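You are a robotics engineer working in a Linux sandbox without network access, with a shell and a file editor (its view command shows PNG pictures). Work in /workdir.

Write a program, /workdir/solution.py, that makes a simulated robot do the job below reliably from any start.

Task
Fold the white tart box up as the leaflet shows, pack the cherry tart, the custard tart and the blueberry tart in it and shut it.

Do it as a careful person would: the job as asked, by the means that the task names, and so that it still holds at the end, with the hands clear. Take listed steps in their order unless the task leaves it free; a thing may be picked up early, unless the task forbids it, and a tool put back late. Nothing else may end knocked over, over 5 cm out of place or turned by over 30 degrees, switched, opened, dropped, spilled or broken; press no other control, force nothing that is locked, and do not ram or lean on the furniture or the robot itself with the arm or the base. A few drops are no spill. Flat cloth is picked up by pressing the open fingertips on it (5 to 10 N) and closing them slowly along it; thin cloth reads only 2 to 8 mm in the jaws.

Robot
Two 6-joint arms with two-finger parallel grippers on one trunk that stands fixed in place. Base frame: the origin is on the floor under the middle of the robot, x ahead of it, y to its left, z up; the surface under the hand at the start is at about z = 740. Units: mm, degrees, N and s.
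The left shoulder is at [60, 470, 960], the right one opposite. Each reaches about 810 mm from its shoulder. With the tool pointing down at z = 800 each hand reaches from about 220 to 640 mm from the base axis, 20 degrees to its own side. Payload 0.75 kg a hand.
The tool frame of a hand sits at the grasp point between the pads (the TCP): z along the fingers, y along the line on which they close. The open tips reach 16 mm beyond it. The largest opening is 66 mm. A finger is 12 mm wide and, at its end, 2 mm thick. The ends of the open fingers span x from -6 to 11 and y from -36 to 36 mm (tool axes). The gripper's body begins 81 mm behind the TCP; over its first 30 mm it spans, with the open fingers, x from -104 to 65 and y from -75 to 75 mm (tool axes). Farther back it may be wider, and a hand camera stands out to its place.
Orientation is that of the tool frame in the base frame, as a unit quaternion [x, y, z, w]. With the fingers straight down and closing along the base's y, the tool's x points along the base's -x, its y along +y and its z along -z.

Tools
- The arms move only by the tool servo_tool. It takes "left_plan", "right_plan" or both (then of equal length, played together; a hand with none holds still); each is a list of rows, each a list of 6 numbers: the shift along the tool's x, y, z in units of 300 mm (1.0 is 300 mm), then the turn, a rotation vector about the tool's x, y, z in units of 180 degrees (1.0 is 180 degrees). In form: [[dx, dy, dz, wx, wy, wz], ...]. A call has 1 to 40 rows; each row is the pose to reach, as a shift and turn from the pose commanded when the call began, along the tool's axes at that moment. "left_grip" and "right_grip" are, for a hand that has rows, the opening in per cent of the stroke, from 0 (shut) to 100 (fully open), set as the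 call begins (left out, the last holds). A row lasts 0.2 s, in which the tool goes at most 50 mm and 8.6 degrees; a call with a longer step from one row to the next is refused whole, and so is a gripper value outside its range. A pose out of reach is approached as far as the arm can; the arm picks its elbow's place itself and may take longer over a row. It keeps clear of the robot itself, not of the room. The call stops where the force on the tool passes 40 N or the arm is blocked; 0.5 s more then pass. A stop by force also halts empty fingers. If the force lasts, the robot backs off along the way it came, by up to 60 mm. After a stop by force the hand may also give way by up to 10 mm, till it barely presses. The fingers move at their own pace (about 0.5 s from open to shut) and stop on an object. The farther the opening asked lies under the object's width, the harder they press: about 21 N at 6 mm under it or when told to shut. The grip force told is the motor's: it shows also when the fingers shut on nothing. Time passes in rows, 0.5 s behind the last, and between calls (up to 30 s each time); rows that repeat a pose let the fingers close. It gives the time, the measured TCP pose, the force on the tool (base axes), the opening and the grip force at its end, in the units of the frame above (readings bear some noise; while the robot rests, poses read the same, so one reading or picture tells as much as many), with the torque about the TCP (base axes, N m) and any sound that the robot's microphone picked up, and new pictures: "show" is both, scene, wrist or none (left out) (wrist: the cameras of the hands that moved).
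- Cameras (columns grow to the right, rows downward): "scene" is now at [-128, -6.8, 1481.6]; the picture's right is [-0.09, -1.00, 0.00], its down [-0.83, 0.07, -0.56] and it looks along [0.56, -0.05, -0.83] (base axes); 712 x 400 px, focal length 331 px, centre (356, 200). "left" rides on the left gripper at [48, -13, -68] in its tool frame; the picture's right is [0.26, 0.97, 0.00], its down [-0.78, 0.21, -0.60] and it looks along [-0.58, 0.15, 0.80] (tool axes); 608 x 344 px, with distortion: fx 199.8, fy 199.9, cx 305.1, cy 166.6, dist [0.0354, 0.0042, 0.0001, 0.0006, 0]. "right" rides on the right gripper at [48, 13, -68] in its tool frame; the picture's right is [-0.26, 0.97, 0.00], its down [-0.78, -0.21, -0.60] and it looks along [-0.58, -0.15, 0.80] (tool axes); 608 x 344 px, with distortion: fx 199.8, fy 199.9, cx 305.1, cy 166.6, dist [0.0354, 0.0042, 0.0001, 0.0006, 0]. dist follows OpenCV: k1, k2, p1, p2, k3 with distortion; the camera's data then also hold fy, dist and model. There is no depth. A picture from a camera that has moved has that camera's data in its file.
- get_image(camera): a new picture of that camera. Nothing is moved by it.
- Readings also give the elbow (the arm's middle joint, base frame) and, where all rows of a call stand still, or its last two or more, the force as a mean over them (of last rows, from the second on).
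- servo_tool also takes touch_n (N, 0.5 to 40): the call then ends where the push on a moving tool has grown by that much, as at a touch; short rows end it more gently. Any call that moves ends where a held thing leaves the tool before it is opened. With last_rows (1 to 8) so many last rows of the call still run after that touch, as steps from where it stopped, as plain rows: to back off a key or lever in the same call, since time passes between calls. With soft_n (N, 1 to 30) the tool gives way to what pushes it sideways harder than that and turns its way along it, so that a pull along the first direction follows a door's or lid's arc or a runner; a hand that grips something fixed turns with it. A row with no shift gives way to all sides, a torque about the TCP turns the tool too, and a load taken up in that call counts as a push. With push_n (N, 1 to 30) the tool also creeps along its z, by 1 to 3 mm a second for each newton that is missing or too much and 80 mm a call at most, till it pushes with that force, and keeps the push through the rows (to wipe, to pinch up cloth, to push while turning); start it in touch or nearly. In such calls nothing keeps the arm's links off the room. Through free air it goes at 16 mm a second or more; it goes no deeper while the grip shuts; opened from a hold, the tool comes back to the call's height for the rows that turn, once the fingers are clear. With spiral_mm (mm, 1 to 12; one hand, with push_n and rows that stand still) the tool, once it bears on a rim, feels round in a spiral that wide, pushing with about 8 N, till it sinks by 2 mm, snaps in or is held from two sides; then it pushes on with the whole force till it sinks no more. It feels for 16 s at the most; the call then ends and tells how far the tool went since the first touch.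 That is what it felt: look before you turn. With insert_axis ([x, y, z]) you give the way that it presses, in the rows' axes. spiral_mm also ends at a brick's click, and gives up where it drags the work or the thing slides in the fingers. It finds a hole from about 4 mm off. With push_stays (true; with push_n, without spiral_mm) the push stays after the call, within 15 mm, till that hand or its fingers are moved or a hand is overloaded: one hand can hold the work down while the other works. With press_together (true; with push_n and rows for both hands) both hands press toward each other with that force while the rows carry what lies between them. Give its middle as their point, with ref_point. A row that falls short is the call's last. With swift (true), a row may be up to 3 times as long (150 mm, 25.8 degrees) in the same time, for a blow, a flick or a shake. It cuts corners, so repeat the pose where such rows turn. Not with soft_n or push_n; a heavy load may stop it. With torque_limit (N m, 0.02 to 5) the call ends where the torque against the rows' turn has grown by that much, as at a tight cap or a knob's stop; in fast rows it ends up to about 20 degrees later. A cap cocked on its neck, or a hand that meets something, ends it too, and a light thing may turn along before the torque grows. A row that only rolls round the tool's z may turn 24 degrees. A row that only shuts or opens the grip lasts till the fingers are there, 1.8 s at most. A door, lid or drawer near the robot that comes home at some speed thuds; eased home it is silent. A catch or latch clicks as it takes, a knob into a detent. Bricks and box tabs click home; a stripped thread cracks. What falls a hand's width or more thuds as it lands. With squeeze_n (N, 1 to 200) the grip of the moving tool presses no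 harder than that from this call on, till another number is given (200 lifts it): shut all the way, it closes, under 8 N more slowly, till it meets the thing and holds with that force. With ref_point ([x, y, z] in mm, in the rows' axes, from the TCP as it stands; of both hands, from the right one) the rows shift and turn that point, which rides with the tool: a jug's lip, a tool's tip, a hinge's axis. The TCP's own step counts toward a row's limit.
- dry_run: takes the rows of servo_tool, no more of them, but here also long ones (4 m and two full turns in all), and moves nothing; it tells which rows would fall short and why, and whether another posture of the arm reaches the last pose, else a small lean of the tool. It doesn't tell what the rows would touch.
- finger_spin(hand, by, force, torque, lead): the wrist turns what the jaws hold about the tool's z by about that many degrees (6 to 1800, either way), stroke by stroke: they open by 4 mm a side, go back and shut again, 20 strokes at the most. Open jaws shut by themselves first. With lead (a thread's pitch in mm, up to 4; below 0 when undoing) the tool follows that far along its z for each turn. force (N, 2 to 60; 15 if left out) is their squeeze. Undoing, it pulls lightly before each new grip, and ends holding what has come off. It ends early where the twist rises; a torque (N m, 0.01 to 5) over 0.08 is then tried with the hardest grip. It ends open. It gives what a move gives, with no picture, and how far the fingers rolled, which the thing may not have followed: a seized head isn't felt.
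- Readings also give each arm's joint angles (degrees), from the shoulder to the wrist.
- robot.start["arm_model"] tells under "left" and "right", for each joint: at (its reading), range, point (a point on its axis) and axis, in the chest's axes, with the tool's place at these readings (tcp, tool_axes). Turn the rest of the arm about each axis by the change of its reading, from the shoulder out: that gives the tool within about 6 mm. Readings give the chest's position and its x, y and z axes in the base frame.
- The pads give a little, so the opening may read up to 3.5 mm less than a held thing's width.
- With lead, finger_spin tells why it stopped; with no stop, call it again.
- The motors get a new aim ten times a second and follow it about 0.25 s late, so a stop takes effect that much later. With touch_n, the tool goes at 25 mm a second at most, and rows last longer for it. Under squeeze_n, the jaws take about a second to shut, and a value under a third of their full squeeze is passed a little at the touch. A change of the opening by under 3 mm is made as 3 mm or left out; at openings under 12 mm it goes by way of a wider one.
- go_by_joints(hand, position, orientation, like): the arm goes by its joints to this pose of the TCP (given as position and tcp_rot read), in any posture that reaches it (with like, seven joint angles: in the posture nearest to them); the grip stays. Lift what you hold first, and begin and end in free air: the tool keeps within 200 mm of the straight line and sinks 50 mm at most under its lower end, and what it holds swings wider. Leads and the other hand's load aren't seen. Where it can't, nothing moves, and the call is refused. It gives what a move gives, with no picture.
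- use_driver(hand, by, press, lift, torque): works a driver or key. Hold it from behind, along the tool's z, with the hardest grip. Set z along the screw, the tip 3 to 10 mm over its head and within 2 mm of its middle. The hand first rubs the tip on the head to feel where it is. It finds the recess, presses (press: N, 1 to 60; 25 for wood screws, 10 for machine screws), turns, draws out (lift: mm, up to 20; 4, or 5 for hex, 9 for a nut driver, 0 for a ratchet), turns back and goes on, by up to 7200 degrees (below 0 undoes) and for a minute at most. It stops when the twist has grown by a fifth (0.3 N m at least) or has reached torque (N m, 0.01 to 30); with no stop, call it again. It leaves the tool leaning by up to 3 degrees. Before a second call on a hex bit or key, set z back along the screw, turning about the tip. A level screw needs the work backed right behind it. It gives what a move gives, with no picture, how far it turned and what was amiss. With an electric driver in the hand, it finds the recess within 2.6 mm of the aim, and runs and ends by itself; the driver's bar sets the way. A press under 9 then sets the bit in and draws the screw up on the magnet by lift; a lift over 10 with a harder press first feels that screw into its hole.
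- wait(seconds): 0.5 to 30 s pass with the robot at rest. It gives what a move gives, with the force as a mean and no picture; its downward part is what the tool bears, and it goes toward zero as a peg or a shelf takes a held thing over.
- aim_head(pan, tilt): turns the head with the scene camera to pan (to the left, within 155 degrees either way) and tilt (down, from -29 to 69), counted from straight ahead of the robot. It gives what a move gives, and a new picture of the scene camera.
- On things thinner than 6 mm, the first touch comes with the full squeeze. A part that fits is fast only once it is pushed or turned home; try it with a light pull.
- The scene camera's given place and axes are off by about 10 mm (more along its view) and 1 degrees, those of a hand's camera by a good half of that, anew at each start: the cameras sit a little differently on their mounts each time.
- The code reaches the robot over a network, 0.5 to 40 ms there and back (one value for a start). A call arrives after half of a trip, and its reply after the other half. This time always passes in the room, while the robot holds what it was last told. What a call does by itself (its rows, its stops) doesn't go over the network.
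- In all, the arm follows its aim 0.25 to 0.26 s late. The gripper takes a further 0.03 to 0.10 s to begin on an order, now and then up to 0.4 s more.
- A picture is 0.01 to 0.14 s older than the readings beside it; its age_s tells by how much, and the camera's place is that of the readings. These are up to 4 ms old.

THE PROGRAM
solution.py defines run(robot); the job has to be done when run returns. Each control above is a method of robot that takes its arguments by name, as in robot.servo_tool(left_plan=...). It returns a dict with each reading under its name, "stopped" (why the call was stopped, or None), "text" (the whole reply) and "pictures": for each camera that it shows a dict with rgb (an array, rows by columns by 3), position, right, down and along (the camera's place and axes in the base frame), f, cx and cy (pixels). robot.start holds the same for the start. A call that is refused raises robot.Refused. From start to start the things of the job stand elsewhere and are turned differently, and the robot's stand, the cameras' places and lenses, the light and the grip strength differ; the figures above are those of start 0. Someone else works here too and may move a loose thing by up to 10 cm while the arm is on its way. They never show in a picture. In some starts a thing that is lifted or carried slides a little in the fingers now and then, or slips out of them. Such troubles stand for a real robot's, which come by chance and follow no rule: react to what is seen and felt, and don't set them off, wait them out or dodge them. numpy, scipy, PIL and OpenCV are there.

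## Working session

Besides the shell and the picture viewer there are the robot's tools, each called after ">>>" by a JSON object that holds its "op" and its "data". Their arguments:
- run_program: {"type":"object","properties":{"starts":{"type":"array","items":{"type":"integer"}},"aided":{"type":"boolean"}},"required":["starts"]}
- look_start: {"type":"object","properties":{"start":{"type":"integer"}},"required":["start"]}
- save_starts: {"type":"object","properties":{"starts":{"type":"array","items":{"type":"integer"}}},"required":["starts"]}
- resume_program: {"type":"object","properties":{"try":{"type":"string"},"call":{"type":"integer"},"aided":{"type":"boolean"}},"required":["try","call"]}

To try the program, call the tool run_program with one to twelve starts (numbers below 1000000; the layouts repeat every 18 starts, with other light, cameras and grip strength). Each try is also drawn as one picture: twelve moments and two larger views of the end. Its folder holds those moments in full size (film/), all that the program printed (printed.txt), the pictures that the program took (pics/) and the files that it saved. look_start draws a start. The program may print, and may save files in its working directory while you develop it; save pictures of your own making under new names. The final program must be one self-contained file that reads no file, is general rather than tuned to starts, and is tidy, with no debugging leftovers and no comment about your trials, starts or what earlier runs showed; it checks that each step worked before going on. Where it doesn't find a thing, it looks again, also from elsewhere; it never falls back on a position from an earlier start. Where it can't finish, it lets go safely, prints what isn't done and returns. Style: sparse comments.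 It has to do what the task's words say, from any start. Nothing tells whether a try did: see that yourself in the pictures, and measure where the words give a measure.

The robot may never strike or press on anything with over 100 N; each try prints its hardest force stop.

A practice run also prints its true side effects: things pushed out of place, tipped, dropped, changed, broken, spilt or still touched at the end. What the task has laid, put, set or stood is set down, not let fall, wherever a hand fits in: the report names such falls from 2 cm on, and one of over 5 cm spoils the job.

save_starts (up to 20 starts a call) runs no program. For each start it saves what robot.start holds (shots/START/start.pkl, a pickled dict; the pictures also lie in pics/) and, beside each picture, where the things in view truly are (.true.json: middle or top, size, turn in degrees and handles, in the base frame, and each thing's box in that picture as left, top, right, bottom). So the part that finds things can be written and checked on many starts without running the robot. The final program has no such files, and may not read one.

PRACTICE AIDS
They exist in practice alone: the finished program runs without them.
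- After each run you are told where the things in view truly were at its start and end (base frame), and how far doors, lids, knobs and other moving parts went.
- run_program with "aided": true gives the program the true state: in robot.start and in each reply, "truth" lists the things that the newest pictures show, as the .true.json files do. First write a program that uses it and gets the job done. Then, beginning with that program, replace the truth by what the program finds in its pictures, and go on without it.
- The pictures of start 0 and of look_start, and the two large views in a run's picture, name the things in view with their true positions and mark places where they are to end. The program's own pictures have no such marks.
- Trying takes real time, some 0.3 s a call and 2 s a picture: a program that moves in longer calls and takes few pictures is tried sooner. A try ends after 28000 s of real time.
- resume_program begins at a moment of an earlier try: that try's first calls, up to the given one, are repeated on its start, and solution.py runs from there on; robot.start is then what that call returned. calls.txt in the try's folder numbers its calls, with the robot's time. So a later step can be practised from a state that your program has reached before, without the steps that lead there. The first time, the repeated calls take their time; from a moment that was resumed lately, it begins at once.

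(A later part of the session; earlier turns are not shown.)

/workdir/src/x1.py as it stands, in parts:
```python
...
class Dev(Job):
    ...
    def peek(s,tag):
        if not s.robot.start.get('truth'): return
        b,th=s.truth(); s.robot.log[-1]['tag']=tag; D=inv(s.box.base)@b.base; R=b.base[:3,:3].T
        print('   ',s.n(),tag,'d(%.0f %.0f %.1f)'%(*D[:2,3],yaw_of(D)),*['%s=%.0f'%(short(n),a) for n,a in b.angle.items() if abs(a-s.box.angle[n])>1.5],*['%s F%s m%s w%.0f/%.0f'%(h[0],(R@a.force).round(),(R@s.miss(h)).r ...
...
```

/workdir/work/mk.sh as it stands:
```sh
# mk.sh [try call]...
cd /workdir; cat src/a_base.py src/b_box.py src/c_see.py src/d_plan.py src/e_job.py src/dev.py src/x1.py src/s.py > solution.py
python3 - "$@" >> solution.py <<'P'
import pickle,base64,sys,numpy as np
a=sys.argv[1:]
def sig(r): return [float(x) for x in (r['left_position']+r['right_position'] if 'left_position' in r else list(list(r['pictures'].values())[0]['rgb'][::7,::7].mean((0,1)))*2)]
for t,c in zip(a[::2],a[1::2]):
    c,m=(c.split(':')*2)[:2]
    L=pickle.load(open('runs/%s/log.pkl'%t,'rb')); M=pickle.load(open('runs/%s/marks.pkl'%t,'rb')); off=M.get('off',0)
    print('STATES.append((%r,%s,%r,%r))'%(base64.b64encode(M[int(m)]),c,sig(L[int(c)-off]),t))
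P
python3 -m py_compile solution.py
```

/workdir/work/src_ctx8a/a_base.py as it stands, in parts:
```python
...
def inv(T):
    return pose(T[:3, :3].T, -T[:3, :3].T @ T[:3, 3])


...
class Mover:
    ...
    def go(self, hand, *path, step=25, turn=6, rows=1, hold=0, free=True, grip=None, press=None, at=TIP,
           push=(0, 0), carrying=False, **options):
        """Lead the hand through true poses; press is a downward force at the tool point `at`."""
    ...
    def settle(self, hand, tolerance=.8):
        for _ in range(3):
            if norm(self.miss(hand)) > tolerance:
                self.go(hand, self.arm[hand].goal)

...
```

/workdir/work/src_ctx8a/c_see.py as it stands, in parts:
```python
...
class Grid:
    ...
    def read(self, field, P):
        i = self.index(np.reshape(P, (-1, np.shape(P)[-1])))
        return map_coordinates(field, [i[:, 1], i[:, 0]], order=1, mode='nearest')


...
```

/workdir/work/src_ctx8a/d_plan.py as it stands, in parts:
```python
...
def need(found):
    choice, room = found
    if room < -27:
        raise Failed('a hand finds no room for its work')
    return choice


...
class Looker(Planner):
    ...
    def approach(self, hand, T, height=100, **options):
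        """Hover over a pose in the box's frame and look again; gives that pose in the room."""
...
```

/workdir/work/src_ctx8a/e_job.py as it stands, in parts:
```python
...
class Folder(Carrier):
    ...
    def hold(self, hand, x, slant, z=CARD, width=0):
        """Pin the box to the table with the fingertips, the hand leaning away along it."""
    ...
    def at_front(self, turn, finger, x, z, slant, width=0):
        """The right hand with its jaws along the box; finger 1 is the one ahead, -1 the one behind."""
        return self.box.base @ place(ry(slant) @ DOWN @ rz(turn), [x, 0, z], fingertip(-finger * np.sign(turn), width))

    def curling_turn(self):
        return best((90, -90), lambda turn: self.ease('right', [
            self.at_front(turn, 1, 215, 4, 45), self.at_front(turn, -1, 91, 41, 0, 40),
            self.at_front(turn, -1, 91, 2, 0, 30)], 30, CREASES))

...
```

```bash
cd /workdir; for d in 063_start27 064_start21; do head -14 runs/$d/printed.txt | sed 's/ l F.*w0\/2[0-9] r/ r/' | cut -c1-130; done; python3 - <<'E'
import pickle
L=pickle.load(open('runs/063_start27/log.pkl','rb'))
print([t for t in L[-1]['truth'] if 'wall' in t['name']][:3])
E
```

```text
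state 062_start27 372
# 3 (396 -37 -83) err [5.4 6.6 1. ] sh0.72
    17 191,3 d(6 -6 -0.8) fro=0 top=1 inn=41 r F[-0.  1. -0.] m[-1.  1.  0.] w0/24
    19 180,3 d(6 -6 -0.8) fro=0 top=1 inn=41 r F[ 1.  2. -1.] m[-2.  1.  1.] w0/24
    21 172,4 d(6 -5 -1.0) fro=0 top=2 inn=45 r F[ 0.  1. -1.] m[1. 2. 0.] w0/23
    23 169,16 d(6 -5 -1.0) fro=5 top=2 inn=47 r F[ 0. -2. -0.] m[-0. -1. -0.] w0/24
    25 163,29 d(6 -5 -1.0) fro=8 top=4 inn=52 r F[ 1. -2.  0.] m[ 1. -1. -1.] w0/24
    27 155,42 d(6 -5 -1.0) fro=13 top=6 inn=57 r F[ 1.  1. -1.] m[ 2.  0. -0.] w0/24
    29 145,53 d(7 -5 -0.8) fro=14 top=8 inn=68 r F[ 2.  3. -1.] m[5. 3. 0.] w0/23
    31 132,63 d(7 -5 -1.0) fro=11 top=10 inn=84 r F[ 1.  2. -1.] m[4. 5. 1.] w0/23
    33 120,70 d(7 -5 -1.0) fro=0 top=-0 inn=43 r F[ 0. -0. -1.] m[-1.  1.  2.] w0/23
    35 108,73 d(7 -5 -1.0) fro=0 top=-0 inn=43 r F[ 0. -1. -1.] m[-2. -1.  2.] w0/24
    37 open d(7 -5 -1.0) fro=0 top=-0 inn=43 r F[ 0. -1.  0.] m[-2. -3.  0.] w28/0
    39 86,72 d(7 -5 -1.0) fro=0 top=-0 inn=43 r F[-0.  1. -1.] m[ 0.  0. -0.] w28/0
state 062_start21 375
# 3 (398 -30 -82) err [-0.7  0.3  0. ] sh0.85
# 10 (399 -30 -82) err [-0.5 -2.1 -0.1] sh0.84
    17 191,3 d(-2 1 -0.1) fro=-0 top=0 inn=22 r F[ 1.  0. -1.] m[1. 2. 0.] w0/23
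    19 180,3 d(-2 1 -0.1) fro=-0 top=0 inn=22 r F[ 4. -2.  1.] m[12.  4. -0.] w0/23
    21 172,4 d(-2 2 0.4) fro=-0 top=0 inn=24 r F[10. -3.  3.] m[19.  7. -0.] w0/23
    23 169,16 d(-2 2 0.4) fro=-0 top=6 inn=37 r F[6. 0. 2.] m[13.  8.  2.] w0/23
    25 163,29 d(-2 2 0.4) fro=5 top=9 inn=42 r F[3. 1. 0.] m[10.  8.  2.] w0/23
    27 155,42 d(-2 2 0.4) fro=12 top=11 inn=43 r F[ 2.  0. -1.] m[9. 7. 2.] w0/23
    29 145,53 d(-2 2 0.4) fro=20 top=11 inn=44 r F[ 4.  1. -1.] m[11.  7.  0.] w0/23
    31 132,63 d(-2 2 0.4) fro=32 top=12 inn=44 r F[ 4.  0. -0.] m[10.  6.  0.] w0/23
    33 120,70 d(-2 2 0.4) fro=51 top=8 inn=35 r F[ 2. -2.  1.] m[7. 4. 1.] w0/24
    35 108,73 d(-2 2 0.4) fro=64 top=7 inn=33 ffe=88 r F[ 1. -0.  0.] m[5. 5. 2.] w0/24
    37 open d(-2 2 0.4) fro=66 top=5 inn=30 ffe=88 r F[ 2. -0. -0.] m[ 4.  3. -1.] w28/0
[{'name': 'white tart box front wall', 'centre': [412.0, -154.0, 742.0], 'moves': 'turns', 'axis': [-0.99, -0.13, 0.0], 'pivot': [409.0, -127.0, 741.0], 'now': 0.1, 'shut_open': [90.0, 0.0]}, {'name': 'white tart box back wall', 'centre': [383.0, 76.0, 742.0], 'moves': 'turns', 'axis': [0.99, 0.13, 0.0], 'pivot': [387.0, 50.0, 741.0], 'now': 0.0, 'shut_open': [90.0, 0.0]}, {'name': 'white tart box wall top', 'centre': [416.0, -183.0, 742.0], 'moves': 'turns', 'axis': [-0.99, -0.13, 0.0], 'pivot': [416.0, -180.0, 742.0], 'now': -0.3, 'shut_open': [90.0, 0.0]}]
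```

```bash
cd /workdir; export OMP_NUM_THREADS=1; cat > src/s.py <<'E'
DX=0
def script(s):
    s.depth=1; s.hold('left',-50,30); hand='right'; turn=need(s.curling_turn())
    lead=lambda x,*a: s.at_front(turn,1,x+DX,*a); trail=lambda x,*a: s.at_front(turn,-1,x+DX,*a)
    s.go(hand, s.approach(hand, inv(s.box.base) @ lead(216, 3.5, 45), grip=0), step=15); s.settle(hand)
    s.box.angle.update(front=-5,top=-5,inner=-5)
    for x,z in ((191,3.5),(187,17),(180,32),(167,48),(148,62),(175,40),(185,15),(165,4),(152,3),(142,3),(140,14),(133,28),(122,40),(110,48),(100,51)):
        s.go(hand, lead(x,z,45), step=6, free=False); s.peek('%d,%d'%(x,z))
    s.go(hand, trail(103, 56, 45, 12), grip=12, rows=2, free=False); s.peek('open')
    s.go(hand, trail(101, 53, 45, 28), grip=28, rows=2, free=False); s.peek('open')
    for x, z in ((76, 70), (70, 64), (67, 56), (78, 56), (78, 50)):
        s.go(hand, lead(x, z, 45, 28), step=5, free=False); s.peek('%d,%d'%(x,z))
    s.go(hand, trail(95, 33, 22, 38), grip=38, turn=4, free=False); s.peek('t')
    for x, z, width in ((94, 25, 42), (93, 15, 35), (92, 8, 30), (92, 2, 30), (92, 3, 23), (92, 3, 16), (92, 4, 10)):
        s.go(hand, trail(x, z, 0, width), grip=width, turn=4, rows=3, free=False); s.peek('%d,%d,%d'%(x,z,width))
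    s.go(hand, trail(91, 5, 0, 9), grip=0, rows=3, hold=3, free=False); s.peek('shut')
    for force in (8, 14, 20, 26):
        if s.clicks < 2: s.go(hand, trail(91, 2, 0, 9), press=force, rows=3, hold=2); s.peek('p%d'%force)
E
bash work/mk.sh 062_start27 372 062_start21 375 062_start33 484
cat > work/sh.sh <<'E'
for d in $(ls runs | tail -${1:-1}); do echo "-- $d"; sed 's/ l F.*w0\/2[0-9] r/ r/; s/ [nf]fe=[0-9]*//g; s/ [nf]s=[0-9]*//g' runs/$d/printed.txt | cut -c1-130; done
E
```

```text
(no output)
```

>>> {"op": "resume_program", "data": {"try": "062_start27", "call": 372, "aided": true}}

```text
start 27: the program ran to its end; ended at 720 s after 87 calls; force stops 0; side effects: tart box is still touched; tart box front is still touched; tart box inner is still touched; picture: runs/065_start27/film.png
truly, at the start (base frame, mm): white tart box middle [331.0, 216.0, 741.0], turned 52.0 degrees; cherry tart middle [510.0, -100.0, 751.0], turned 136.0 degrees; white tart box inside top [330.0, 217.0, 743.0], turned 52.0 degrees; custard tart middle [456.0, -14.0, 751.0], turned 125.0 degrees; blueberry tart middle [616.0, 189.0, 751.0], turned -122.0 degrees; white tart box left front ear middle [354.0, 58.0, 741.0], turned to -0.0 degrees (shut 90.0, open 0.0); white tart box right side middle [399.0, 303.0, 741.0], turned to -0.0 degrees (shut 90.0, open 0.0); white tart box back wall middle [239.0, 287.0, 741.0], turned to -0.0 degrees (shut 90.0, open 0.0); white tart box right back ear middle [308.0, 374.0, 741.0], turned to 0.0 degrees (shut 90.0, open 0.0); white tart box front wall middle [422.0, 145.0, 741.0], turned to -0.0 degrees (shut 90.0, open 0.0); white tart box left side middle [263.0, 128.0, 741.0], turned to -0.0 degrees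 (shut 90.0, open 0.0); white tart box right front ear middle [490.0, 233.0, 741.0], turned to -0.0 degrees (shut 90.0, open 0.0); white tart box inner wall middle [469.0, 109.0, 741.0], turned to -0.0 degrees (shut 90.0, open 0.0); white tart box wall top middle [446.0, 127.0, 741.0], turned to -0.0 degrees (shut 90.0, open 0.0); white tart box lid middle [152.0, 355.0, 741.0], turned to 0.0 degrees (shut 90.0, open 0.0); white tart box right lid wing middle [211.0, 436.0, 741.0], turned to 0.0 degrees (shut 90.0, open 0.0)
truly, at the end (base frame, mm): white tart box middle [394.0, -41.0, 741.0], turned 6.0 degrees; cherry tart middle [583.0, -195.0, 751.0], turned 126.0 degrees; white tart box inside top [394.0, -39.0, 743.0], turned 6.0 degrees; custard tart middle [570.0, 89.0, 751.0], turned 137.0 degrees; blueberry tart middle [616.0, 189.0, 751.0], turned -122.0 degrees; white tart box front wall middle [403.0, -129.0, 768.0], turned to 90.3 degrees (shut 90.0, open 0.0); white tart box inner wall middle [402.0, -116.0, 776.0], turned to 129.1 degrees (shut 90.0, open 0.0); white tart box wall top middle [403.0, -127.0, 798.0], turned to 28.3 degrees (shut 90.0, open 0.0); white tart box back wall middle [382.0, 74.0, 741.0], turned to 0.0 degrees (shut 90.0, open 0.0); white tart box left front ear middle [348.0, -132.0, 769.0], turned to 89.8 degrees (shut 90.0, open 0.0); white tart box left side middle [310.0, -50.0, 768.0], turned to 88.1 degrees (shut 90.0, open 0.0); white tart box left back ear middle [292.0, 64.0, 768.0], turned to -10.1 degrees (shut 90.0, open 0.0); white tart box right side middle [478.0, -32.0, 768.0], turned to 88.1 degrees (shut 90.0, open 0.0); white tart box right back ear middle [472.0, 83.0, 768.0], turned to -11.3 degrees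 (shut 90.0, open 0.0); white tart box lid middle [370.0, 184.0, 741.0], turned to -0.0 degrees (shut 90.0, open 0.0); white tart box left lid wing middle [270.0, 177.0, 742.0], turned to 0.2 degrees (shut 90.0, open 0.0)
truly, parts that move: white tart box left front ear turns from 90 (shut) to 0 (open) degrees: -0 at the start, -0 to 90.3 on the way, 89.8 at the end; white tart box right side turns from 90 (shut) to 0 (open) degrees: -0 at the start, -0 to 88.1 on the way, 88.1 at the end; white tart box back wall turns from 90 (shut) to 0 (open) degrees: -0 at the start, -0 to -0 on the way, 0 at the end; white tart box right back ear turns from 90 (shut) to 0 (open) degrees: 0 at the start, -11.3 to 0 on the way, -11.3 at the end; white tart box front wall turns from 90 (shut) to 0 (open) degrees: -0 at the start, -0 to 90.5 on the way, 90.3 at the end; white tart box left side turns from 90 (shut) to 0 (open) degrees: -0 at the start, -0 to 88.1 on the way, 88.1 at the end; white tart box right front ear turns from 90 (shut) to 0 (open) degrees: -0 at the start, -0 to 90.3 on the way, 89.8 at the end; white tart box inner wall turns from 90 (shut) to 0 (open) degrees: -0 at the start, -0 to 129.7 on the way, 129.1 at the end
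-0.  2.  1.] w0/23 r F[ 1. -1.  1.] m[3. 2. 1.] w28/0
    53 70,64 d(6 -5 -0.7) fro=90 top=9 inn=65 ns=86 nfe=90 ffe=90 l F[-4. -2. 18.] m[-0.  2.  1.] w0/23 r F[ 3. -1.  2.] m[4. 3. 2.] w28/0
    55 67,56 d(6 -5 -0.7) fro=90 top=13 inn=82 ns=86 nfe=90 ffe=90 l F[-3. -2. 18.] m[-0.  2.  0.] w0/23 r F[3. 0. 6.] m[3. 5. 4.] w28/2
    57 78,56 d(6 -5 -0.6) fro=86 top=9 inn=74 ns=86 nfe=89 ffe=89 l F[-5. -1. 18.] m[-0.  2.  1.] w0/23 r F[1. 0. 5.] m[-2.  4.  9.] w28/1
    59 78,50 d(6 -5 -0.6) fro=86 top=11 inn=99 ns=86 nfe=89 ffe=89 l F[-4. -2. 19.] m[-0.  2.  1.] w0/23 r F[-1.  3.  4.] m[-3.  4.  7.] w29/2
    61 t d(6 -5 -0.6) fro=90 top=10 inn=98 ns=86 nfe=90 ffe=90 l F[-4. -2. 18.] m[-0.  2.  1.] w0/23 r F[0. 1. 2.] m[1. 5. 6.] w38/1
    63 94,25,42 d(6 -5 -0.6) fro=89 top=10 inn=123 ns=86 nfe=90 ffe=90 l F[-4. -2. 18.] m[-0.  2.  1.] w0/23 r F[0. 0. 2.] m[-2.  1.  4.] w42/0
  NOTE 64 stopped in row 4 (right hand): the held thing left the tool
    67 93,15,35 d(6 -4 -0.8) fro=90 top=12 inn=130 nfe=90 ffe=90 l F[-0. -0. 17.] m[0. 2. 0.] w0/23 r F[ 2. -2.  0.] m[-3.  2.  5.] w36/2
    69 92,8,30 d(6 -4 -0.8) fro=90 top=22 inn=128 nfe=90 ffe=90 l F[ 0.  1. 16.] m[-0.  2.  0.] w0/23 r F[ 0. -0.  4.] m[-2.  2.  5.] w31/4
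    71 92,2,30 d(6 -5 -1.2) fro=90 top=19 inn=128 nfe=90 ffe=90 l F[ 1.  1. 16.] m[1. 2. 1.] w0/23 r F[-0. -1. -0.] m[-2.  2.  5.] w31/4
    73 92,3,23 d(7 -6 -1.3) fro=90 top=25 inn=128 nfe=90 ffe=90 l F[ 0.  1. 16.] m[1. 1. 0.] w0/23 r F[-2.  3.  0.] m[-3.  1.  1.] w27/17
    75 92,3,16 d(7 -6 -1.7) fro=90 top=27 inn=128 nfe=90 ffe=90 l F[ 1.  1. 15.] m[1. 1. 0.] w0/23 r F[-4.  3. -1.] m[-5. -0.  0.] w25/26
    77 92,4,10 d(8 -8 -1.8) fro=90 top=28 inn=128 nfe=90 ffe=90 l F[ 2.  1. 15.] m[ 2. -0.  1.] w0/23 r F[-6.  6. -0.] m[-8. -2. -1.] w25/24
    79 shut d(8 -9 -2.4) fro=90 top=28 inn=129 nfe=90 ffe=90 l F[ 2.  2. 14.] m[ 2. -1.  1.] w0/23 r F[-3.  2.  0.] m[-6. -4. -2.] w24/28
    81 p8 d(8 -9 -2.4) fro=90 top=28 inn=129 nfe=90 ffe=90 l F[ 3.  2. 14.] m[ 2. -1.  1.] w0/24 r F[ 2. -5.  7.] m[-6. -4.  1.] w24/28
    83 p14 d(8 -9 -2.4) fro=90 top=28 inn=129 nfe=90 ffe=90 l F[ 3.  2. 14.] m[ 2. -1.  0.] w0/23 r F[ 0. -3. 17.] m[-6. -4.  1.] w24/28
    85 p20 d(8 -9 -2.4) fro=90 top=28 inn=129 nfe=90 ffe=90 l F[ 4.  2. 14.] m[ 2. -1.  1.] w0/24 r F[-0. -2. 25.] m[-6. -4.  1.] w24/28
    87 p26 d(8 -9 -2.4) fro=90 top=28 inn=129 nfe=90 fs=88 ffe=90 l F[ 3.  2. 13.] m[ 2. -1.  0.] w0/23 r F[ 0. -2. 33.] m[-6. -4.  1.] w24/28
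calls 87 real 128
```

>>> {"op": "resume_program", "data": {"try": "062_start21", "call": 375, "aided": true}}

```text
start 21: the program ran to its end; ended at 748 s after 84 calls; force stops 0; side effects: tart box is still touched; tart box front is still touched; tart box inner is still touched; picture: runs/066_start21/film.png
truly, at the start (base frame, mm): white tart box middle [462.0, 34.0, 741.0], turned -17.0 degrees; cherry tart middle [267.0, -274.0, 751.0], turned -86.0 degrees; white tart box inside top [463.0, 36.0, 743.0], turned -17.0 degrees; custard tart middle [369.0, -310.0, 751.0], turned -54.0 degrees; blueberry tart middle [545.0, -369.0, 751.0], turned -43.0 degrees; white tart box left side middle [356.0, 66.0, 741.0], turned to -0.0 degrees (shut 90.0, open 0.0); white tart box left front ear middle [323.0, -44.0, 741.0], turned to -0.0 degrees (shut 90.0, open 0.0); white tart box left back ear middle [390.0, 176.0, 741.0], turned to 0.0 degrees (shut 90.0, open 0.0); white tart box front wall middle [428.0, -77.0, 741.0], turned to -0.0 degrees (shut 90.0, open 0.0); white tart box wall top middle [420.0, -105.0, 741.0], turned to -0.0 degrees (shut 90.0, open 0.0); white tart box back wall middle [496.0, 145.0, 741.0], turned to -0.0 degrees (shut 90.0, open 0.0); white tart box inner wall middle [411.0, -134.0, 741.0], turned to -0.0 degrees (shut 90.0, open 0.0); white tart box right side middle [568.0, 2.0, 741.0], turned to -0.0 degrees (shut 90.0, open 0.0); white tart box right front ear middle [534.0, -108.0, 741.0], turned to -0.0 degrees (shut 90.0, open 0.0); white tart box left lid wing middle [433.0, 283.0, 741.0], turned to 0.0 degrees (shut 90.0, open 0.0); white tart box right back ear middle [601.0, 112.0,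 741.0], turned to 0.0 degrees (shut 90.0, open 0.0)
truly, at the end (base frame, mm): white tart box middle [400.0, -32.0, 741.0], turned 8.0 degrees; cherry tart middle [267.0, -274.0, 751.0], turned -86.0 degrees; white tart box inside top [400.0, -30.0, 743.0], turned 8.0 degrees; custard tart middle [369.0, -310.0, 751.0], turned -54.0 degrees; blueberry tart middle [545.0, -369.0, 751.0], turned -43.0 degrees; white tart box front wall middle [412.0, -120.0, 768.0], turned to 89.9 degrees (shut 90.0, open 0.0); white tart box inner wall middle [411.0, -113.0, 769.0], turned to 100.4 degrees (shut 90.0, open 0.0); white tart box wall top middle [411.0, -116.0, 795.0], turned to 80.0 degrees (shut 90.0, open 0.0); white tart box back wall middle [384.0, 83.0, 741.0], turned to 0.0 degrees (shut 90.0, open 0.0); white tart box left front ear middle [357.0, -124.0, 769.0], turned to 89.6 degrees (shut 90.0, open 0.0); white tart box right side middle [483.0, -20.0, 768.0], turned to 90.0 degrees (shut 90.0, open 0.0); white tart box left side middle [316.0, -43.0, 768.0], turned to 88.8 degrees (shut 90.0, open 0.0); white tart box left back ear middle [295.0, 70.0, 768.0], turned to -11.1 degrees (shut 90.0, open 0.0); white tart box right back ear middle [486.0, 90.0, 768.0], turned to -36.8 degrees (shut 90.0, open 0.0); white tart box lid middle [369.0, 193.0, 742.0], turned to -0.0 degrees (shut 90.0, open 0.0); white tart box left lid wing middle [269.0, 182.0, 742.0], turned to 0.0 degrees (shut 90.0, open 0.0)
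truly, parts that move: white tart box left side turns from 90 (shut) to 0 (open) degrees: -0 at the start, -0 to 90.1 on the way, 88.8 at the end; white tart box left front ear turns from 90 (shut) to 0 (open) degrees: -0 at the start, -0 to 94.1 on the way, 89.6 at the end; white tart box left back ear turns from 90 (shut) to 0 (open) degrees: 0 at the start, -11.1 to 0 on the way, -11.1 at the end; white tart box front wall turns from 90 (shut) to 0 (open) degrees: -0 at the start, -0 to 90.7 on the way, 89.9 at the end; white tart box wall top turns from 90 (shut) to 0 (open) degrees: -0 at the start, -0.1 to 97.6 on the way, 80 at the end; white tart box back wall turns from 90 (shut) to 0 (open) degrees: -0 at the start, -0 to 0.1 on the way, 0 at the end; white tart box inner wall turns from 90 (shut) to 0 (open) degrees: -0 at the start, -0 to 108.9 on the way, 100.4 at the end; white tart box right side turns from 90 (shut) to 0 (open) degrees: -0 at the start, -0 to 90 on the way, 90 at the end
 2. -0.] w12/0
    50 open d(-1 2 0.0) fro=90 top=3 inn=24 nfe=90 ffe=90 l F[-4. -1. 19.] m[2. 1. 1.] w0/23 r F[ 1. -0. -0.] m[5. 4. 0.] w28/0
    52 76,70 d(-1 2 0.1) fro=90 top=9 inn=33 nfe=90 ffe=90 l F[-3. -2. 19.] m[2. 1. 1.] w0/23 r F[ 4. -1.  3.] m[6. 4. 1.] w28/0
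    54 70,64 d(-1 2 0.1) fro=91 top=20 inn=43 nfe=93 ffe=93 l F[-4. -1. 18.] m[2. 1. 1.] w0/23 r F[ 6. -4.  6.] m[7. 4. 3.] w28/1
    56 67,56 d(-1 2 0.1) fro=91 top=43 inn=42 nfe=93 ffe=94 l F[-4. -2. 20.] m[2. 1. 1.] w0/24 r F[ 4. -1.  5.] m[5. 5. 6.] w28/2
    58 78,56 d(-1 2 0.1) fro=88 top=35 inn=36 nfe=89 ffe=90 l F[-3. -2. 20.] m[2. 1. 1.] w0/23 r F[ 1. -3.  6.] m[-1.  5. 10.] w28/2
    60 78,50 d(-1 2 0.1) fro=89 top=50 inn=43 nfe=90 ffe=90 l F[-3. -2. 18.] m[2. 1. 1.] w0/23 r F[-1.  1.  7.] m[-4.  5.  9.] w29/3
    62 t d(-1 2 0.1) fro=90 top=64 inn=41 nfe=94 ffe=91 l F[-4. -2. 21.] m[2. 1. 1.] w0/23 r F[1. 0. 4.] m[2. 7. 5.] w38/0
    64 94,25,42 d(-1 2 0.1) fro=90 top=88 inn=42 ns=89 nfe=92 ffe=90 l F[-2. -2. 19.] m[2. 1. 1.] w0/23 r F[-0.  0.  2.] m[-2.  2.  4.] w42/0
    66 93,15,35 d(-1 2 0.1) fro=90 top=97 inn=48 ns=90 nfe=91 ffe=90 l F[-3. -1. 20.] m[2. 1. 1.] w0/24 r F[-2.  2.  2.] m[-1.  3.  5.] w34/1
    68 92,8,30 d(-1 2 0.1) fro=90 top=98 inn=58 ns=90 nfe=90 ffe=90 l F[-4. -1. 21.] m[2. 1. 1.] w0/24 r F[-1.  1.  2.] m[0. 4. 5.] w28/2
    70 92,2,30 d(-1 2 -0.1) fro=90 top=98 inn=60 ns=90 nfe=90 ffe=90 l F[-4. -2. 21.] m[2. 1. 1.] w0/24 r F[ 2. -1.  1.] m[-0.  5.  6.] w29/2
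    72 92,3,23 d(-1 2 -0.1) fro=89 top=93 inn=68 ns=90 nfe=90 ffe=90 l F[-3. -2. 20.] m[2. 1. 1.] w0/23 r F[-1.  2.  1.] m[-2.  5.  5.] w25/11
    74 92,3,16 d(-1 2 -0.1) fro=89 top=77 inn=93 ns=89 nfe=90 ffe=90 l F[-2. -1. 18.] m[2. 1. 1.] w0/23 r F[-0.  1.  4.] m[-2.  5.  5.] w18/11
    76 92,4,10 d(-1 2 -0.1) fro=90 top=70 inn=109 nfe=90 ffe=90 l F[-3. -2. 20.] m[2. 1. 1.] w0/23 r F[-1.  2.  0.] m[-1.  5.  4.] w10/5
    78 shut d(-0 2 -0.3) fro=90 top=73 inn=108 ns=88 nfe=90 ffe=90 l F[-1. -1. 17.] m[3. 1. 1.] w0/23 r F[-2.  3. -0.] m[1. 4. 3.] w8/23
    80 p8 d(-0 2 -0.3) fro=90 top=73 inn=107 ns=88 nfe=90 ffe=90 l F[ 0. -0. 16.] m[3. 1. 1.] w0/23 r F[ 4. -4. 16.] m[0. 4. 6.] w8/23
    82 p14 d(-0 2 -0.3) fro=90 top=74 inn=106 ns=88 nfe=90 ffe=90 l F[-0. -0. 17.] m[3. 1. 1.] w0/24 r F[ 1. -1. 22.] m[1. 4. 5.] w8/24
  NOTE 83 heard: click, click
    84 p20 d(-0 2 -0.3) fro=90 top=80 inn=100 ns=89 nfe=90 ffe=90 l F[ 0.  0. 16.] m[3. 1. 1.] w0/23 r F[-0.  2. 29.] m[1. 4. 5.] w8/24
calls 84 real 121
```

```bash
cd /workdir; bash work/sh.sh 2 | awk '/^--/{n=0} n++<22'
```

```text
-- 065_start27
state 062_start27 372
# 3 (396 -37 -83) err [5.4 6.5 0.9] sh0.72
    17 191,3 d(6 -6 -1.0) fro=0 top=1 inn=41 r F[-0.  0. -0.] m[-2. -0.  0.] w0/24
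    19 187,17 d(6 -6 -1.0) fro=0 top=1 inn=41 r F[0. 0. 1.] m[-3. -2.  2.] w0/23
    21 180,32 d(6 -6 -1.0) fro=4 top=2 inn=44 r F[-0. -1. -1.] m[-0. -3. -1.] w0/24
    23 167,48 d(6 -6 -1.2) fro=9 top=4 inn=54 r F[ 1. -0.  0.] m[ 0. -0.  1.] w0/24
    25 148,62 d(6 -6 -1.2) fro=13 top=8 inn=68 r F[1. 1. 0.] m[ 4.  2. -0.] w0/23
    27 175,40 d(6 -6 -1.2) fro=4 top=4 inn=54 r F[ 1.  1. -1.] m[-3. -4.  1.] w0/24
    29 185,15 d(6 -6 -1.2) fro=1 top=1 inn=42 r F[ 0.  1. -0.] m[-4. -1.  1.] w0/23
    31 165,4 d(6 -6 -1.2) fro=2 top=3 inn=50 r F[ 1.  0. -1.] m[ 0.  1. -1.] w0/24
    33 152,3 d(6 -6 -1.2) fro=4 top=5 inn=57 r F[ 2.  2. -2.] m[ 1.  2. -0.] w0/23
    35 142,3 d(6 -5 -0.8) fro=3 top=5 inn=62 r F[ 4.  2. -2.] m[ 8.  4. -2.] w0/23
    37 140,14 d(6 -5 -0.8) fro=14 top=5 inn=50 r F[ 3. -1. -1.] m[ 8.  3. -1.] w0/23
    39 133,28 d(6 -5 -0.8) fro=28 top=4 inn=44 r F[ 5. -0. -1.] m[10.  3. -2.] w0/24
    41 122,40 d(6 -5 -0.6) fro=45 top=3 inn=42 r F[ 6. -2.  2.] m[10.  5. -0.] w0/24
    43 110,48 d(6 -5 -0.6) fro=63 top=2 inn=42 r F[ 3.  2. -0.] m[ 6.  5. -0.] w0/23
    45 100,51 d(6 -5 -0.6) fro=73 top=2 inn=42 r F[3. 2. 1.] m[ 7.  5. -0.] w0/23
    47 open d(6 -5 -0.7) fro=82 top=2 inn=42 r F[ 1.  1. -1.] m[ 3.  1. -0.] w12/0
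    49 open d(6 -5 -0.7) fro=87 top=2 inn=43 r F[ 1. -0. -2.] m[ 4.  2. -1.] w28/0
    51 76,70 d(6 -5 -0.7) fro=90 top=3 inn=47 r F[ 1. -1.  1.] m[3. 2. 1.] w28/0
    53 70,64 d(6 -5 -0.7) fro=90 top=9 inn=65 r F[ 3. -1.  2.] m[4. 3. 2.] w28/0
-- 066_start21
state 062_start21 375
# 3 (398 -30 -82) err [-0.8  0.4  0. ] sh0.86
# 12 (399 -30 -82) err [-0.5 -2.2 -0. ] sh0.84
    18 191,3 d(-1 1 -0.1) fro=-0 top=0 inn=22 r F[ 1. -2. -0.] m[2. 2. 1.] w0/24
    20 187,17 d(-1 1 -0.1) fro=4 top=2 inn=25 r F[ 0. -0. -1.] m[2. 1. 0.] w0/24
    22 180,32 d(-1 1 -0.3) fro=9 top=5 inn=30 r F[ 1. -0. -1.] m[ 2.  1. -1.] w0/24
    24 167,48 d(-1 1 -0.1) fro=15 top=9 inn=37 r F[ 1.  0. -2.] m[ 3.  1. -1.] w0/23
    26 148,62 d(-1 1 0.1) fro=25 top=10 inn=40 r F[ 2. -1.  0.] m[ 7.  3. -1.] w0/23
    28 175,40 d(-1 1 0.1) fro=15 top=4 inn=29 r F[ 1. -1. -1.] m[ 3.  0. -0.] w0/24
    30 185,15 d(-1 1 0.1) fro=7 top=1 inn=24 r F[ 1.  1. -0.] m[3. 3. 2.] w0/24
    32 165,4 d(-1 1 0.1) fro=13 top=4 inn=29 r F[ 1.  1. -0.] m[3. 3. 0.] w0/24
    34 152,3 d(-1 1 0.0) fro=17 top=5 inn=31 r F[ 1. -2. -1.] m[ 3.  1. -1.] w0/24
    36 142,3 d(-1 1 0.0) fro=20 top=7 inn=34 r F[ 1.  1. -1.] m[ 5.  2. -1.] w0/24
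    38 140,14 d(-1 1 0.0) fro=26 top=6 inn=33 r F[ 1. -1. -2.] m[ 3.  1. -2.] w0/24
    40 133,28 d(-1 1 0.0) fro=36 top=5 inn=28 r F[ 1.  1. -3.] m[ 3.  1. -3.] w0/24
    42 122,40 d(-1 2 0.0) fro=51 top=3 inn=23 r F[ 2.  0. -3.] m[ 4.  1. -4.] w0/22
    44 110,48 d(-1 2 0.0) fro=64 top=3 inn=23 r F[ 1.  2. -3.] m[ 5.  1. -4.] w0/23
    46 100,51 d(-1 2 0.0) fro=73 top=1 inn=23 r F[ 3. -1.  0.] m[ 7.  2. -4.] w0/23
    48 open d(-1 2 0.0) fro=83 top=1 inn=23 r F[ 2. -0. -0.] m[ 5.  2. -0.] w12/0
    50 open d(-1 2 0.0) fro=90 top=3 inn=24 r F[ 1. -0. -0.] m[5. 4. 0.] w28/0
    52 76,70 d(-1 2 0.1) fro=90 top=9 inn=33 r F[ 4. -1.  3.] m[6. 4. 1.] w28/0
```

```bash
cd /workdir; export OMP_NUM_THREADS=1; cat > src/s.py <<'E'
DX=0
def script(s):
    s.depth=1; s.hold('left',-50,30); hand='right'; turn=need(s.curling_turn())
    lead=lambda x,*a: s.at_front(turn,1,x+DX,*a); trail=lambda x,*a: s.at_front(turn,-1,x+DX,*a)
    s.go(hand, s.approach(hand, inv(s.box.base) @ lead(216, 3.5, 45), grip=0), step=15); s.settle(hand)
    s.box.angle.update(front=-5,top=-5,inner=-5)
    for path in (((191,3.5),(187,17),(180,32),(167,48)),((165,4),(143,3)),((140,14),(133,28),(122,40),(110,48),(95,52))):
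        s.go(hand, *[lead(x,z,45) for x,z in path], step=6, free=False); s.peek('%d,%d'%path[-1])
    for x,z,w in ((90,56,14),(85,54,14),(85,46,14),(86,38,14),(87,32,14),(88,32,28)):
        s.go(hand, trail(x, z, 45, w), grip=w, step=5, rows=2, free=False); s.peek('%d,%d,%d'%(x,z,w))
    s.go(hand, trail(95, 33, 22, 38), grip=38, turn=4, free=False); s.peek('t')
    for x, z, width in ((94, 25, 42), (93, 15, 35), (92, 8, 30), (92, 2, 30), (92, 3, 23), (92, 3, 16), (92, 4, 10)):
        s.go(hand, trail(x, z, 0, width), grip=width, turn=4, rows=3, free=False); s.peek('%d,%d,%d'%(x,z,width))
    s.go(hand, trail(91, 5, 0, 9), grip=0, rows=3, hold=3, free=False); s.peek('shut')
    for force in (8, 14, 20, 26):
        if s.clicks < 2: s.go(hand, trail(91, 2, 0, 9), press=force, rows=3, hold=2); s.peek('p%d'%force)
E
bash work/mk.sh 062_start27 372 062_start21 375 062_start33 484
```

```text
(no output)
```

>>> {"op": "resume_program", "data": {"try": "062_start27", "call": 372, "aided": true}}

```text
start 27: the program ran to its end; ended at 685 s after 37 calls; force stops 1, the hardest at 40 N; side effects: tart box is still touched; tart box inner is still touched; picture: runs/067_start27/film.png
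truly, at the start (base frame, mm): white tart box middle [331.0, 216.0, 741.0], turned 52.0 degrees; cherry tart middle [510.0, -100.0, 751.0], turned 136.0 degrees; white tart box inside top [330.0, 217.0, 743.0], turned 52.0 degrees; custard tart middle [456.0, -14.0, 751.0], turned 125.0 degrees; blueberry tart middle [616.0, 189.0, 751.0], turned -122.0 degrees; white tart box left front ear middle [354.0, 58.0, 741.0], turned to -0.0 degrees (shut 90.0, open 0.0); white tart box right side middle [399.0, 303.0, 741.0], turned to -0.0 degrees (shut 90.0, open 0.0); white tart box back wall middle [239.0, 287.0, 741.0], turned to -0.0 degrees (shut 90.0, open 0.0); white tart box right back ear middle [308.0, 374.0, 741.0], turned to 0.0 degrees (shut 90.0, open 0.0); white tart box front wall middle [422.0, 145.0, 741.0], turned to -0.0 degrees (shut 90.0, open 0.0); white tart box left side middle [263.0, 128.0, 741.0], turned to -0.0 degrees (shut 90.0, open 0.0); white tart box right front ear middle [490.0, 233.0, 741.0], turned to -0.0 degrees (shut 90.0, open 0.0); white tart box inner wall middle [469.0, 109.0, 741.0], turned to -0.0 degrees (shut 90.0, open 0.0); white tart box wall top middle [446.0, 127.0, 741.0], turned to -0.0 degrees (shut 90.0, open 0.0); white tart box lid middle [152.0, 355.0, 741.0], turned to 0.0 degrees (shut 90.0, open 0.0); white tart box right lid wing middle [211.0, 436.0, 741.0], turned to 0.0 degrees (shut 90.0, open 0.0)
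truly, at the end (base frame, mm): white tart box middle [402.0, -35.0, 741.0], turned 9.0 degrees; cherry tart middle [583.0, -195.0, 751.0], turned 126.0 degrees; white tart box inside top [402.0, -34.0, 743.0], turned 9.0 degrees; custard tart middle [570.0, 89.0, 751.0], turned 137.0 degrees; blueberry tart middle [616.0, 189.0, 751.0], turned -122.0 degrees; white tart box wall top middle [415.0, -114.0, 797.0], turned to 17.0 degrees (shut 90.0, open 0.0); white tart box inner wall middle [410.0, -86.0, 802.0], turned to 60.3 degrees (shut 90.0, open 0.0); white tart box front wall middle [416.0, -119.0, 768.0], turned to 98.9 degrees (shut 90.0, open 0.0); white tart box back wall middle [384.0, 79.0, 741.0], turned to 0.0 degrees (shut 90.0, open 0.0); white tart box right front ear middle [482.0, -90.0, 773.0], turned to 131.0 degrees (shut 90.0, open 0.0); white tart box left front ear middle [344.0, -113.0, 773.0], turned to 129.5 degrees (shut 90.0, open 0.0); white tart box right side middle [493.0, -21.0, 767.0], turned to 72.8 degrees (shut 90.0, open 0.0); white tart box left side middle [311.0, -50.0, 767.0], turned to 72.9 degrees (shut 90.0, open 0.0); white tart box left back ear middle [288.0, 63.0, 765.0], turned to -10.1 degrees (shut 90.0, open 0.0); white tart box right back ear middle [480.0, 93.0, 765.0], turned to -11.3 degrees (shut 90.0, open 0.0); white tart box lid middle [366.0, 188.0, 742.0], turned to -0.0 degrees (shut 90.0, open 0.0)
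truly, parts that move: white tart box left front ear turns from 90 (shut) to 0 (open) degrees: -0 at the start, -0 to 131.2 on the way, 129.5 at the end; white tart box right side turns from 90 (shut) to 0 (open) degrees: -0 at the start, -0 to 86.4 on the way, 72.8 at the end; white tart box back wall turns from 90 (shut) to 0 (open) degrees: -0 at the start, -0 to -0 on the way, 0 at the end; white tart box right back ear turns from 90 (shut) to 0 (open) degrees: 0 at the start, -11.3 to 0 on the way, -11.3 at the end; white tart box front wall turns from 90 (shut) to 0 (open) degrees: -0 at the start, -0 to 99.3 on the way, 98.9 at the end; white tart box left side turns from 90 (shut) to 0 (open) degrees: -0 at the start, -0 to 86.6 on the way, 72.9 at the end; white tart box right front ear turns from 90 (shut) to 0 (open) degrees: -0 at the start, -0 to 143.7 on the way, 131 at the end; white tart box inner wall turns from 90 (shut) to 0 (open) degrees: -0 at the start, -0 to 68.9 on the way, 60.3 at the end
state 062_start27 372
# 3 (396 -37 -83) err [5.4 6.5 0.9] sh0.72
    17 167,48 d(6 -6 -0.8) fro=9 top=4 inn=53 l F[-4. -2. 20.] m[-1.  1.  1.] w0/23 r F[ 1. -0. -0.] m[ 1. -0.  0.] w0/23
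    19 143,3 d(6 -5 -0.8) fro=2 top=5 inn=62 l F[-7. -3. 20.] m[-1.  2.  1.] w0/23 r F[ 8. -2.  0.] m[ 8.  2. -1.] w0/24
    21 95,52 d(5 -3 0.0) fro=82 top=2 inn=42 nfe=89 ffe=89 l F[-6. -3. 20.] m[-1.  3.  0.] w0/23 r F[ 4. -3.  4.] m[4. 6. 8.] w0/23
    23 90,56,14 d(5 -3 0.0) fro=90 top=3 inn=42 nfe=90 ffe=90 l F[-5. -1. 19.] m[-1.  3.  0.] w0/23 r F[2. 2. 1.] m[3. 6. 2.] w14/0
    25 85,54,14 d(5 -3 0.0) fro=90 top=7 inn=56 nfe=90 ffe=90 l F[-5. -3. 20.] m[-1.  3.  0.] w0/23 r F[3. 1. 3.] m[5. 6. 2.] w14/0
    27 85,46,14 d(5 -3 0.0) fro=91 top=8 inn=61 ns=86 nfe=100 ffe=100 l F[-5. -2. 19.] m[-1.  3.  0.] w0/23 r F[ 8. -3. 12.] m[4. 6. 9.] w14/2
    29 86,38,14 d(5 -2 0.2) fro=92 top=7 inn=61 ns=86 nfe=117 ffe=118 l F[-6. -2. 20.] m[-1.  4.  0.] w0/23 r F[ 8. -9. 20.] m[ 2.  7. 17.] w14/1
    31 87,32,14 d(5 -2 0.2) fro=99 top=10 inn=69 ns=73 nfe=131 fs=76 ffe=144 l F[-8. -2. 21.] m[-1.  4.  0.] w0/23 r F[ 3. -3. 16.] m[-5.  8. 19.] w17/8
    33 88,32,28 d(5 -2 0.2) fro=99 top=10 inn=68 ns=72 nfe=130 fs=75 ffe=137 l F[-6. -3. 21.] m[-1.  4.  0.] w0/22 r F[ 2. -3.  7.] m[ 1.  7. 10.] w28/1
    35 t d(5 -2 0.2) fro=99 top=13 inn=64 ns=73 nfe=128 fs=74 ffe=136 l F[-6. -2. 20.] m[-2.  4.  0.] w0/23 r F[ 9. -6. 16.] m[ 4.  8. 15.] w38/0
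  NOTE 36 stopped in row 5 (right hand): the force on the tool passed its limit at 40 N 
FAILED the right hand was stopped (stopped in row 5 (right hand): the force on the tool passed its limit at 40 N (the readings are from after the stop); the commanded pose is now the measured one)
calls 37 real 60
```

```bash
cd /workdir; bash work/sh.sh 1 | awk '/^--/{n=0} n++<12'
```

```text
-- 067_start27
state 062_start27 372
# 3 (396 -37 -83) err [5.4 6.5 0.9] sh0.72
    17 167,48 d(6 -6 -0.8) fro=9 top=4 inn=53 r F[ 1. -0. -0.] m[ 1. -0.  0.] w0/23
    19 143,3 d(6 -5 -0.8) fro=2 top=5 inn=62 r F[ 8. -2.  0.] m[ 8.  2. -1.] w0/24
    21 95,52 d(5 -3 0.0) fro=82 top=2 inn=42 r F[ 4. -3.  4.] m[4. 6. 8.] w0/23
    23 90,56,14 d(5 -3 0.0) fro=90 top=3 inn=42 r F[2. 2. 1.] m[3. 6. 2.] w14/0
    25 85,54,14 d(5 -3 0.0) fro=90 top=7 inn=56 r F[3. 1. 3.] m[5. 6. 2.] w14/0
    27 85,46,14 d(5 -3 0.0) fro=91 top=8 inn=61 r F[ 8. -3. 12.] m[4. 6. 9.] w14/2
    29 86,38,14 d(5 -2 0.2) fro=92 top=7 inn=61 r F[ 8. -9. 20.] m[ 2.  7. 17.] w14/1
    31 87,32,14 d(5 -2 0.2) fro=99 top=10 inn=69 r F[ 3. -3. 16.] m[-5.  8. 19.] w17/8
    33 88,32,28 d(5 -2 0.2) fro=99 top=10 inn=68 r F[ 2. -3.  7.] m[ 1.  7. 10.] w28/1
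```

```bash
cd /workdir; export OMP_NUM_THREADS=1; python3 - <<'E'
p='src/s.py'; s=open(p).read()
s=s.replace("((90,56,14),(85,54,14),(85,46,14),(86,38,14),(87,32,14),(88,32,28))","((92,58,16),(88,55,22),(88,46,25),(88,37,28),(88,27,33),(88,17,38))").replace("trail(95, 33, 22, 38), grip=38","trail(91, 22, 22, 40), grip=40")
open(p,'w').write(s)
E
bash work/mk.sh 062_start27 372 062_start21 375 062_start33 484
```

```text
(no output)
```

>>> {"op": "resume_program", "data": {"try": "062_start27", "call": 372, "aided": true}}

```text
start 27: the program ran to its end; ended at 711 s after 65 calls; force stops 0; side effects: tart box is still touched; tart box front is still touched; tart box inner is still touched; picture: runs/068_start27/film.png
truly, at the start (base frame, mm): white tart box middle [331.0, 216.0, 741.0], turned 52.0 degrees; cherry tart middle [510.0, -100.0, 751.0], turned 136.0 degrees; white tart box inside top [330.0, 217.0, 743.0], turned 52.0 degrees; custard tart middle [456.0, -14.0, 751.0], turned 125.0 degrees; blueberry tart middle [616.0, 189.0, 751.0], turned -122.0 degrees; white tart box left front ear middle [354.0, 58.0, 741.0], turned to -0.0 degrees (shut 90.0, open 0.0); white tart box right side middle [399.0, 303.0, 741.0], turned to -0.0 degrees (shut 90.0, open 0.0); white tart box back wall middle [239.0, 287.0, 741.0], turned to -0.0 degrees (shut 90.0, open 0.0); white tart box right back ear middle [308.0, 374.0, 741.0], turned to 0.0 degrees (shut 90.0, open 0.0); white tart box front wall middle [422.0, 145.0, 741.0], turned to -0.0 degrees (shut 90.0, open 0.0); white tart box left side middle [263.0, 128.0, 741.0], turned to -0.0 degrees (shut 90.0, open 0.0); white tart box right front ear middle [490.0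, 233.0, 741.0], turned to -0.0 degrees (shut 90.0, open 0.0); white tart box inner wall middle [469.0, 109.0, 741.0], turned to -0.0 degrees (shut 90.0, open 0.0); white tart box wall top middle [446.0, 127.0, 741.0], turned to -0.0 degrees (shut 90.0, open 0.0); white tart box lid middle [152.0, 355.0, 741.0], turned to 0.0 degrees (shut 90.0, open 0.0); white tart box right lid wing middle [211.0, 436.0, 741.0], turned to 0.0 degrees (shut 90.0, open 0.0)
truly, at the end (base frame, mm): white tart box middle [396.0, -37.0, 741.0], turned 7.0 degrees; white tart box inside top [396.0, -36.0, 743.0], turned 7.0 degrees; custard tart middle [570.0, 89.0, 751.0], turned 137.0 degrees; blueberry tart middle [616.0, 189.0, 751.0], turned -122.0 degrees; white tart box front wall middle [408.0, -125.0, 768.0], turned to 90.4 degrees (shut 90.0, open 0.0); white tart box inner wall middle [407.0, -119.0, 771.0], turned to 118.0 degrees (shut 90.0, open 0.0); white tart box wall top middle [407.0, -122.0, 796.0], turned to 61.6 degrees (shut 90.0, open 0.0); white tart box back wall middle [382.0, 78.0, 741.0], turned to 0.0 degrees (shut 90.0, open 0.0); white tart box left front ear middle [352.0, -129.0, 769.0], turned to 89.9 degrees (shut 90.0, open 0.0); white tart box right side middle [481.0, -26.0, 768.0], turned to 88.0 degrees (shut 90.0, open 0.0); white tart box left side middle [312.0, -48.0, 768.0], turned to 88.0 degrees (shut 90.0, open 0.0); white tart box right back ear middle [472.0, 88.0, 768.0], turned to -11.3 degrees (shut 90.0, open 0.0); white tart box left back ear middle [292.0, 65.0, 768.0], turned to -10.1 degrees (shut 90.0, open 0.0); white tart box lid middle [367.0, 187.0, 742.0], turned to -0.0 degrees (shut 90.0, open 0.0); white tart box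 right lid wing middle [466.0, 203.0, 742.0], turned to 0.0 degrees (shut 90.0, open 0.0); white tart box left lid wing middle [267.0, 178.0, 742.0], turned to 0.2 degrees (shut 90.0, open 0.0)
truly, parts that move: white tart box left front ear turns from 90 (shut) to 0 (open) degrees: -0 at the start, -0 to 93.4 on the way, 89.9 at the end; white tart box right side turns from 90 (shut) to 0 (open) degrees: -0 at the start, -0 to 88 on the way, 88 at the end; white tart box back wall turns from 90 (shut) to 0 (open) degrees: -0 at the start, -0 to -0 on the way, 0 at the end; white tart box right back ear turns from 90 (shut) to 0 (open) degrees: 0 at the start, -11.3 to 0 on the way, -11.3 at the end; white tart box front wall turns from 90 (shut) to 0 (open) degrees: -0 at the start, -0 to 90.6 on the way, 90.4 at the end; white tart box left side turns from 90 (shut) to 0 (open) degrees: -0 at the start, -0 to 88 on the way, 88 at the end; white tart box right front ear turns from 90 (shut) to 0 (open) degrees: -0 at the start, -0 to 93.4 on the way, 89.9 at the end; white tart box inner wall turns from 90 (shut) to 0 (open) degrees: -0 at the start, -0 to 130.1 on the way, 118 at the end
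6,25 d(4 -4 0.0) fro=91 top=5 inn=55 ns=86 nfe=93 ffe=93 l F[-4. -0. 17.] m[-1.  3.  0.] w0/23 r F[ 7. -6.  9.] m[1. 3. 8.] w25/0
    31 88,37,28 d(4 -4 0.0) fro=90 top=8 inn=77 ns=86 nfe=92 ffe=92 l F[-3. -1. 17.] m[-1.  3.  0.] w0/23 r F[ 4. -2.  6.] m[0. 4. 6.] w29/3
    33 88,27,33 d(4 -4 0.0) fro=85 top=9 inn=104 ns=86 nfe=89 ffe=89 l F[-5. -1. 16.] m[-1.  3.  0.] w0/23 r F[ 1.  4. -1.] m[4. 5. 4.] w34/3
    35 88,17,38 d(4 -4 0.0) fro=90 top=8 inn=107 ns=86 nfe=90 ffe=90 l F[-2. -1. 18.] m[-1.  3.  0.] w0/23 r F[2. 0. 3.] m[1. 5. 7.] w38/2
    37 t d(4 -4 0.0) fro=90 top=9 inn=113 ns=86 nfe=90 ffe=90 l F[-2. -1. 16.] m[-1.  3.  0.] w0/23 r F[-1.  1.  2.] m[-0.  5.  6.] w38/1
    39 94,25,42 d(5 -4 -0.2) fro=88 top=9 inn=123 nfe=89 ffe=89 l F[-3. -1. 17.] m[-1.  3.  0.] w0/23 r F[-1.  1.  1.] m[-2.  3.  6.] w42/0
    41 93,15,35 d(5 -4 -0.2) fro=90 top=12 inn=130 nfe=90 ffe=90 l F[-3. -0. 17.] m[-1.  3.  0.] w0/23 r F[ 1. -2.  3.] m[-3.  3.  7.] w34/2
    43 92,8,30 d(5 -4 -0.2) fro=90 top=21 inn=128 nfe=90 ffe=90 l F[-3. -1. 16.] m[-1.  3.  0.] w0/23 r F[ 1. -0.  6.] m[-3.  4. 10.] w30/3
    45 92,2,30 d(5 -4 -0.2) fro=90 top=22 inn=128 nfe=90 ffe=90 l F[-4. -1. 18.] m[-1.  3.  0.] w0/23 r F[-0. -1.  0.] m[-3.  4.  6.] w30/3
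    47 92,3,23 d(5 -4 -0.4) fro=90 top=32 inn=126 nfe=90 ffe=90 l F[-1. -1. 15.] m[-0.  3.  0.] w0/23 r F[-2.  3. -2.] m[-3.  3.  3.] w25/9
    49 92,3,16 d(6 -6 -1.0) fro=90 top=46 inn=123 nfe=90 ffe=90 l F[-1. -0. 16.] m[0. 2. 1.] w0/23 r F[ 0.  0. -4.] m[-3.  0.  2.] w17/5
  NOTE 50 stopped in row 3 (right hand): the held thing left the tool
  NOTE 52 stopped in row 1 (right hand): the held thing left the tool
    55 92,4,10 d(6 -5 -0.7) fro=90 top=57 inn=120 nfe=90 ffe=90 l F[ 0.  2. 14.] m[-0.  2.  1.] w0/23 r F[-0.  0.  0.] m[-2.  1.  1.] w11/3
    57 shut d(6 -6 -1.0) fro=90 top=59 inn=120 nfe=90 ffe=90 l F[ 2.  2. 14.] m[0. 2. 1.] w0/23 r F[-2.  2.  0.] m[-1.  1. -1.] w8/21
    59 p8 d(6 -6 -1.0) fro=90 top=60 inn=120 nfe=90 ffe=90 l F[ 3.  2. 13.] m[-0.  2.  0.] w0/23 r F[ 2. -3. 11.] m[-1.  1.  2.] w8/21
    61 p14 d(6 -6 -1.0) fro=90 top=60 inn=120 nfe=90 ffe=90 l F[ 2.  2. 13.] m[-0.  2.  0.] w0/23 r F[ 2. -2. 19.] m[-1.  1.  2.] w8/21
    63 p20 d(6 -6 -1.0) fro=90 top=61 inn=119 nfe=90 ffe=90 l F[ 3.  2. 13.] m[-0.  2.  0.] w0/23 r F[ 2. -3. 29.] m[-1.  1.  2.] w8/21
    65 p26 d(5 -6 -0.9) fro=90 top=62 inn=118 nfe=90 ffe=90 l F[ 2.  2. 14.] m[0. 2. 0.] w0/23 r F[ 0. -0. 30.] m[-0.  1.  2.] w8/21
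calls 65 real 110
```

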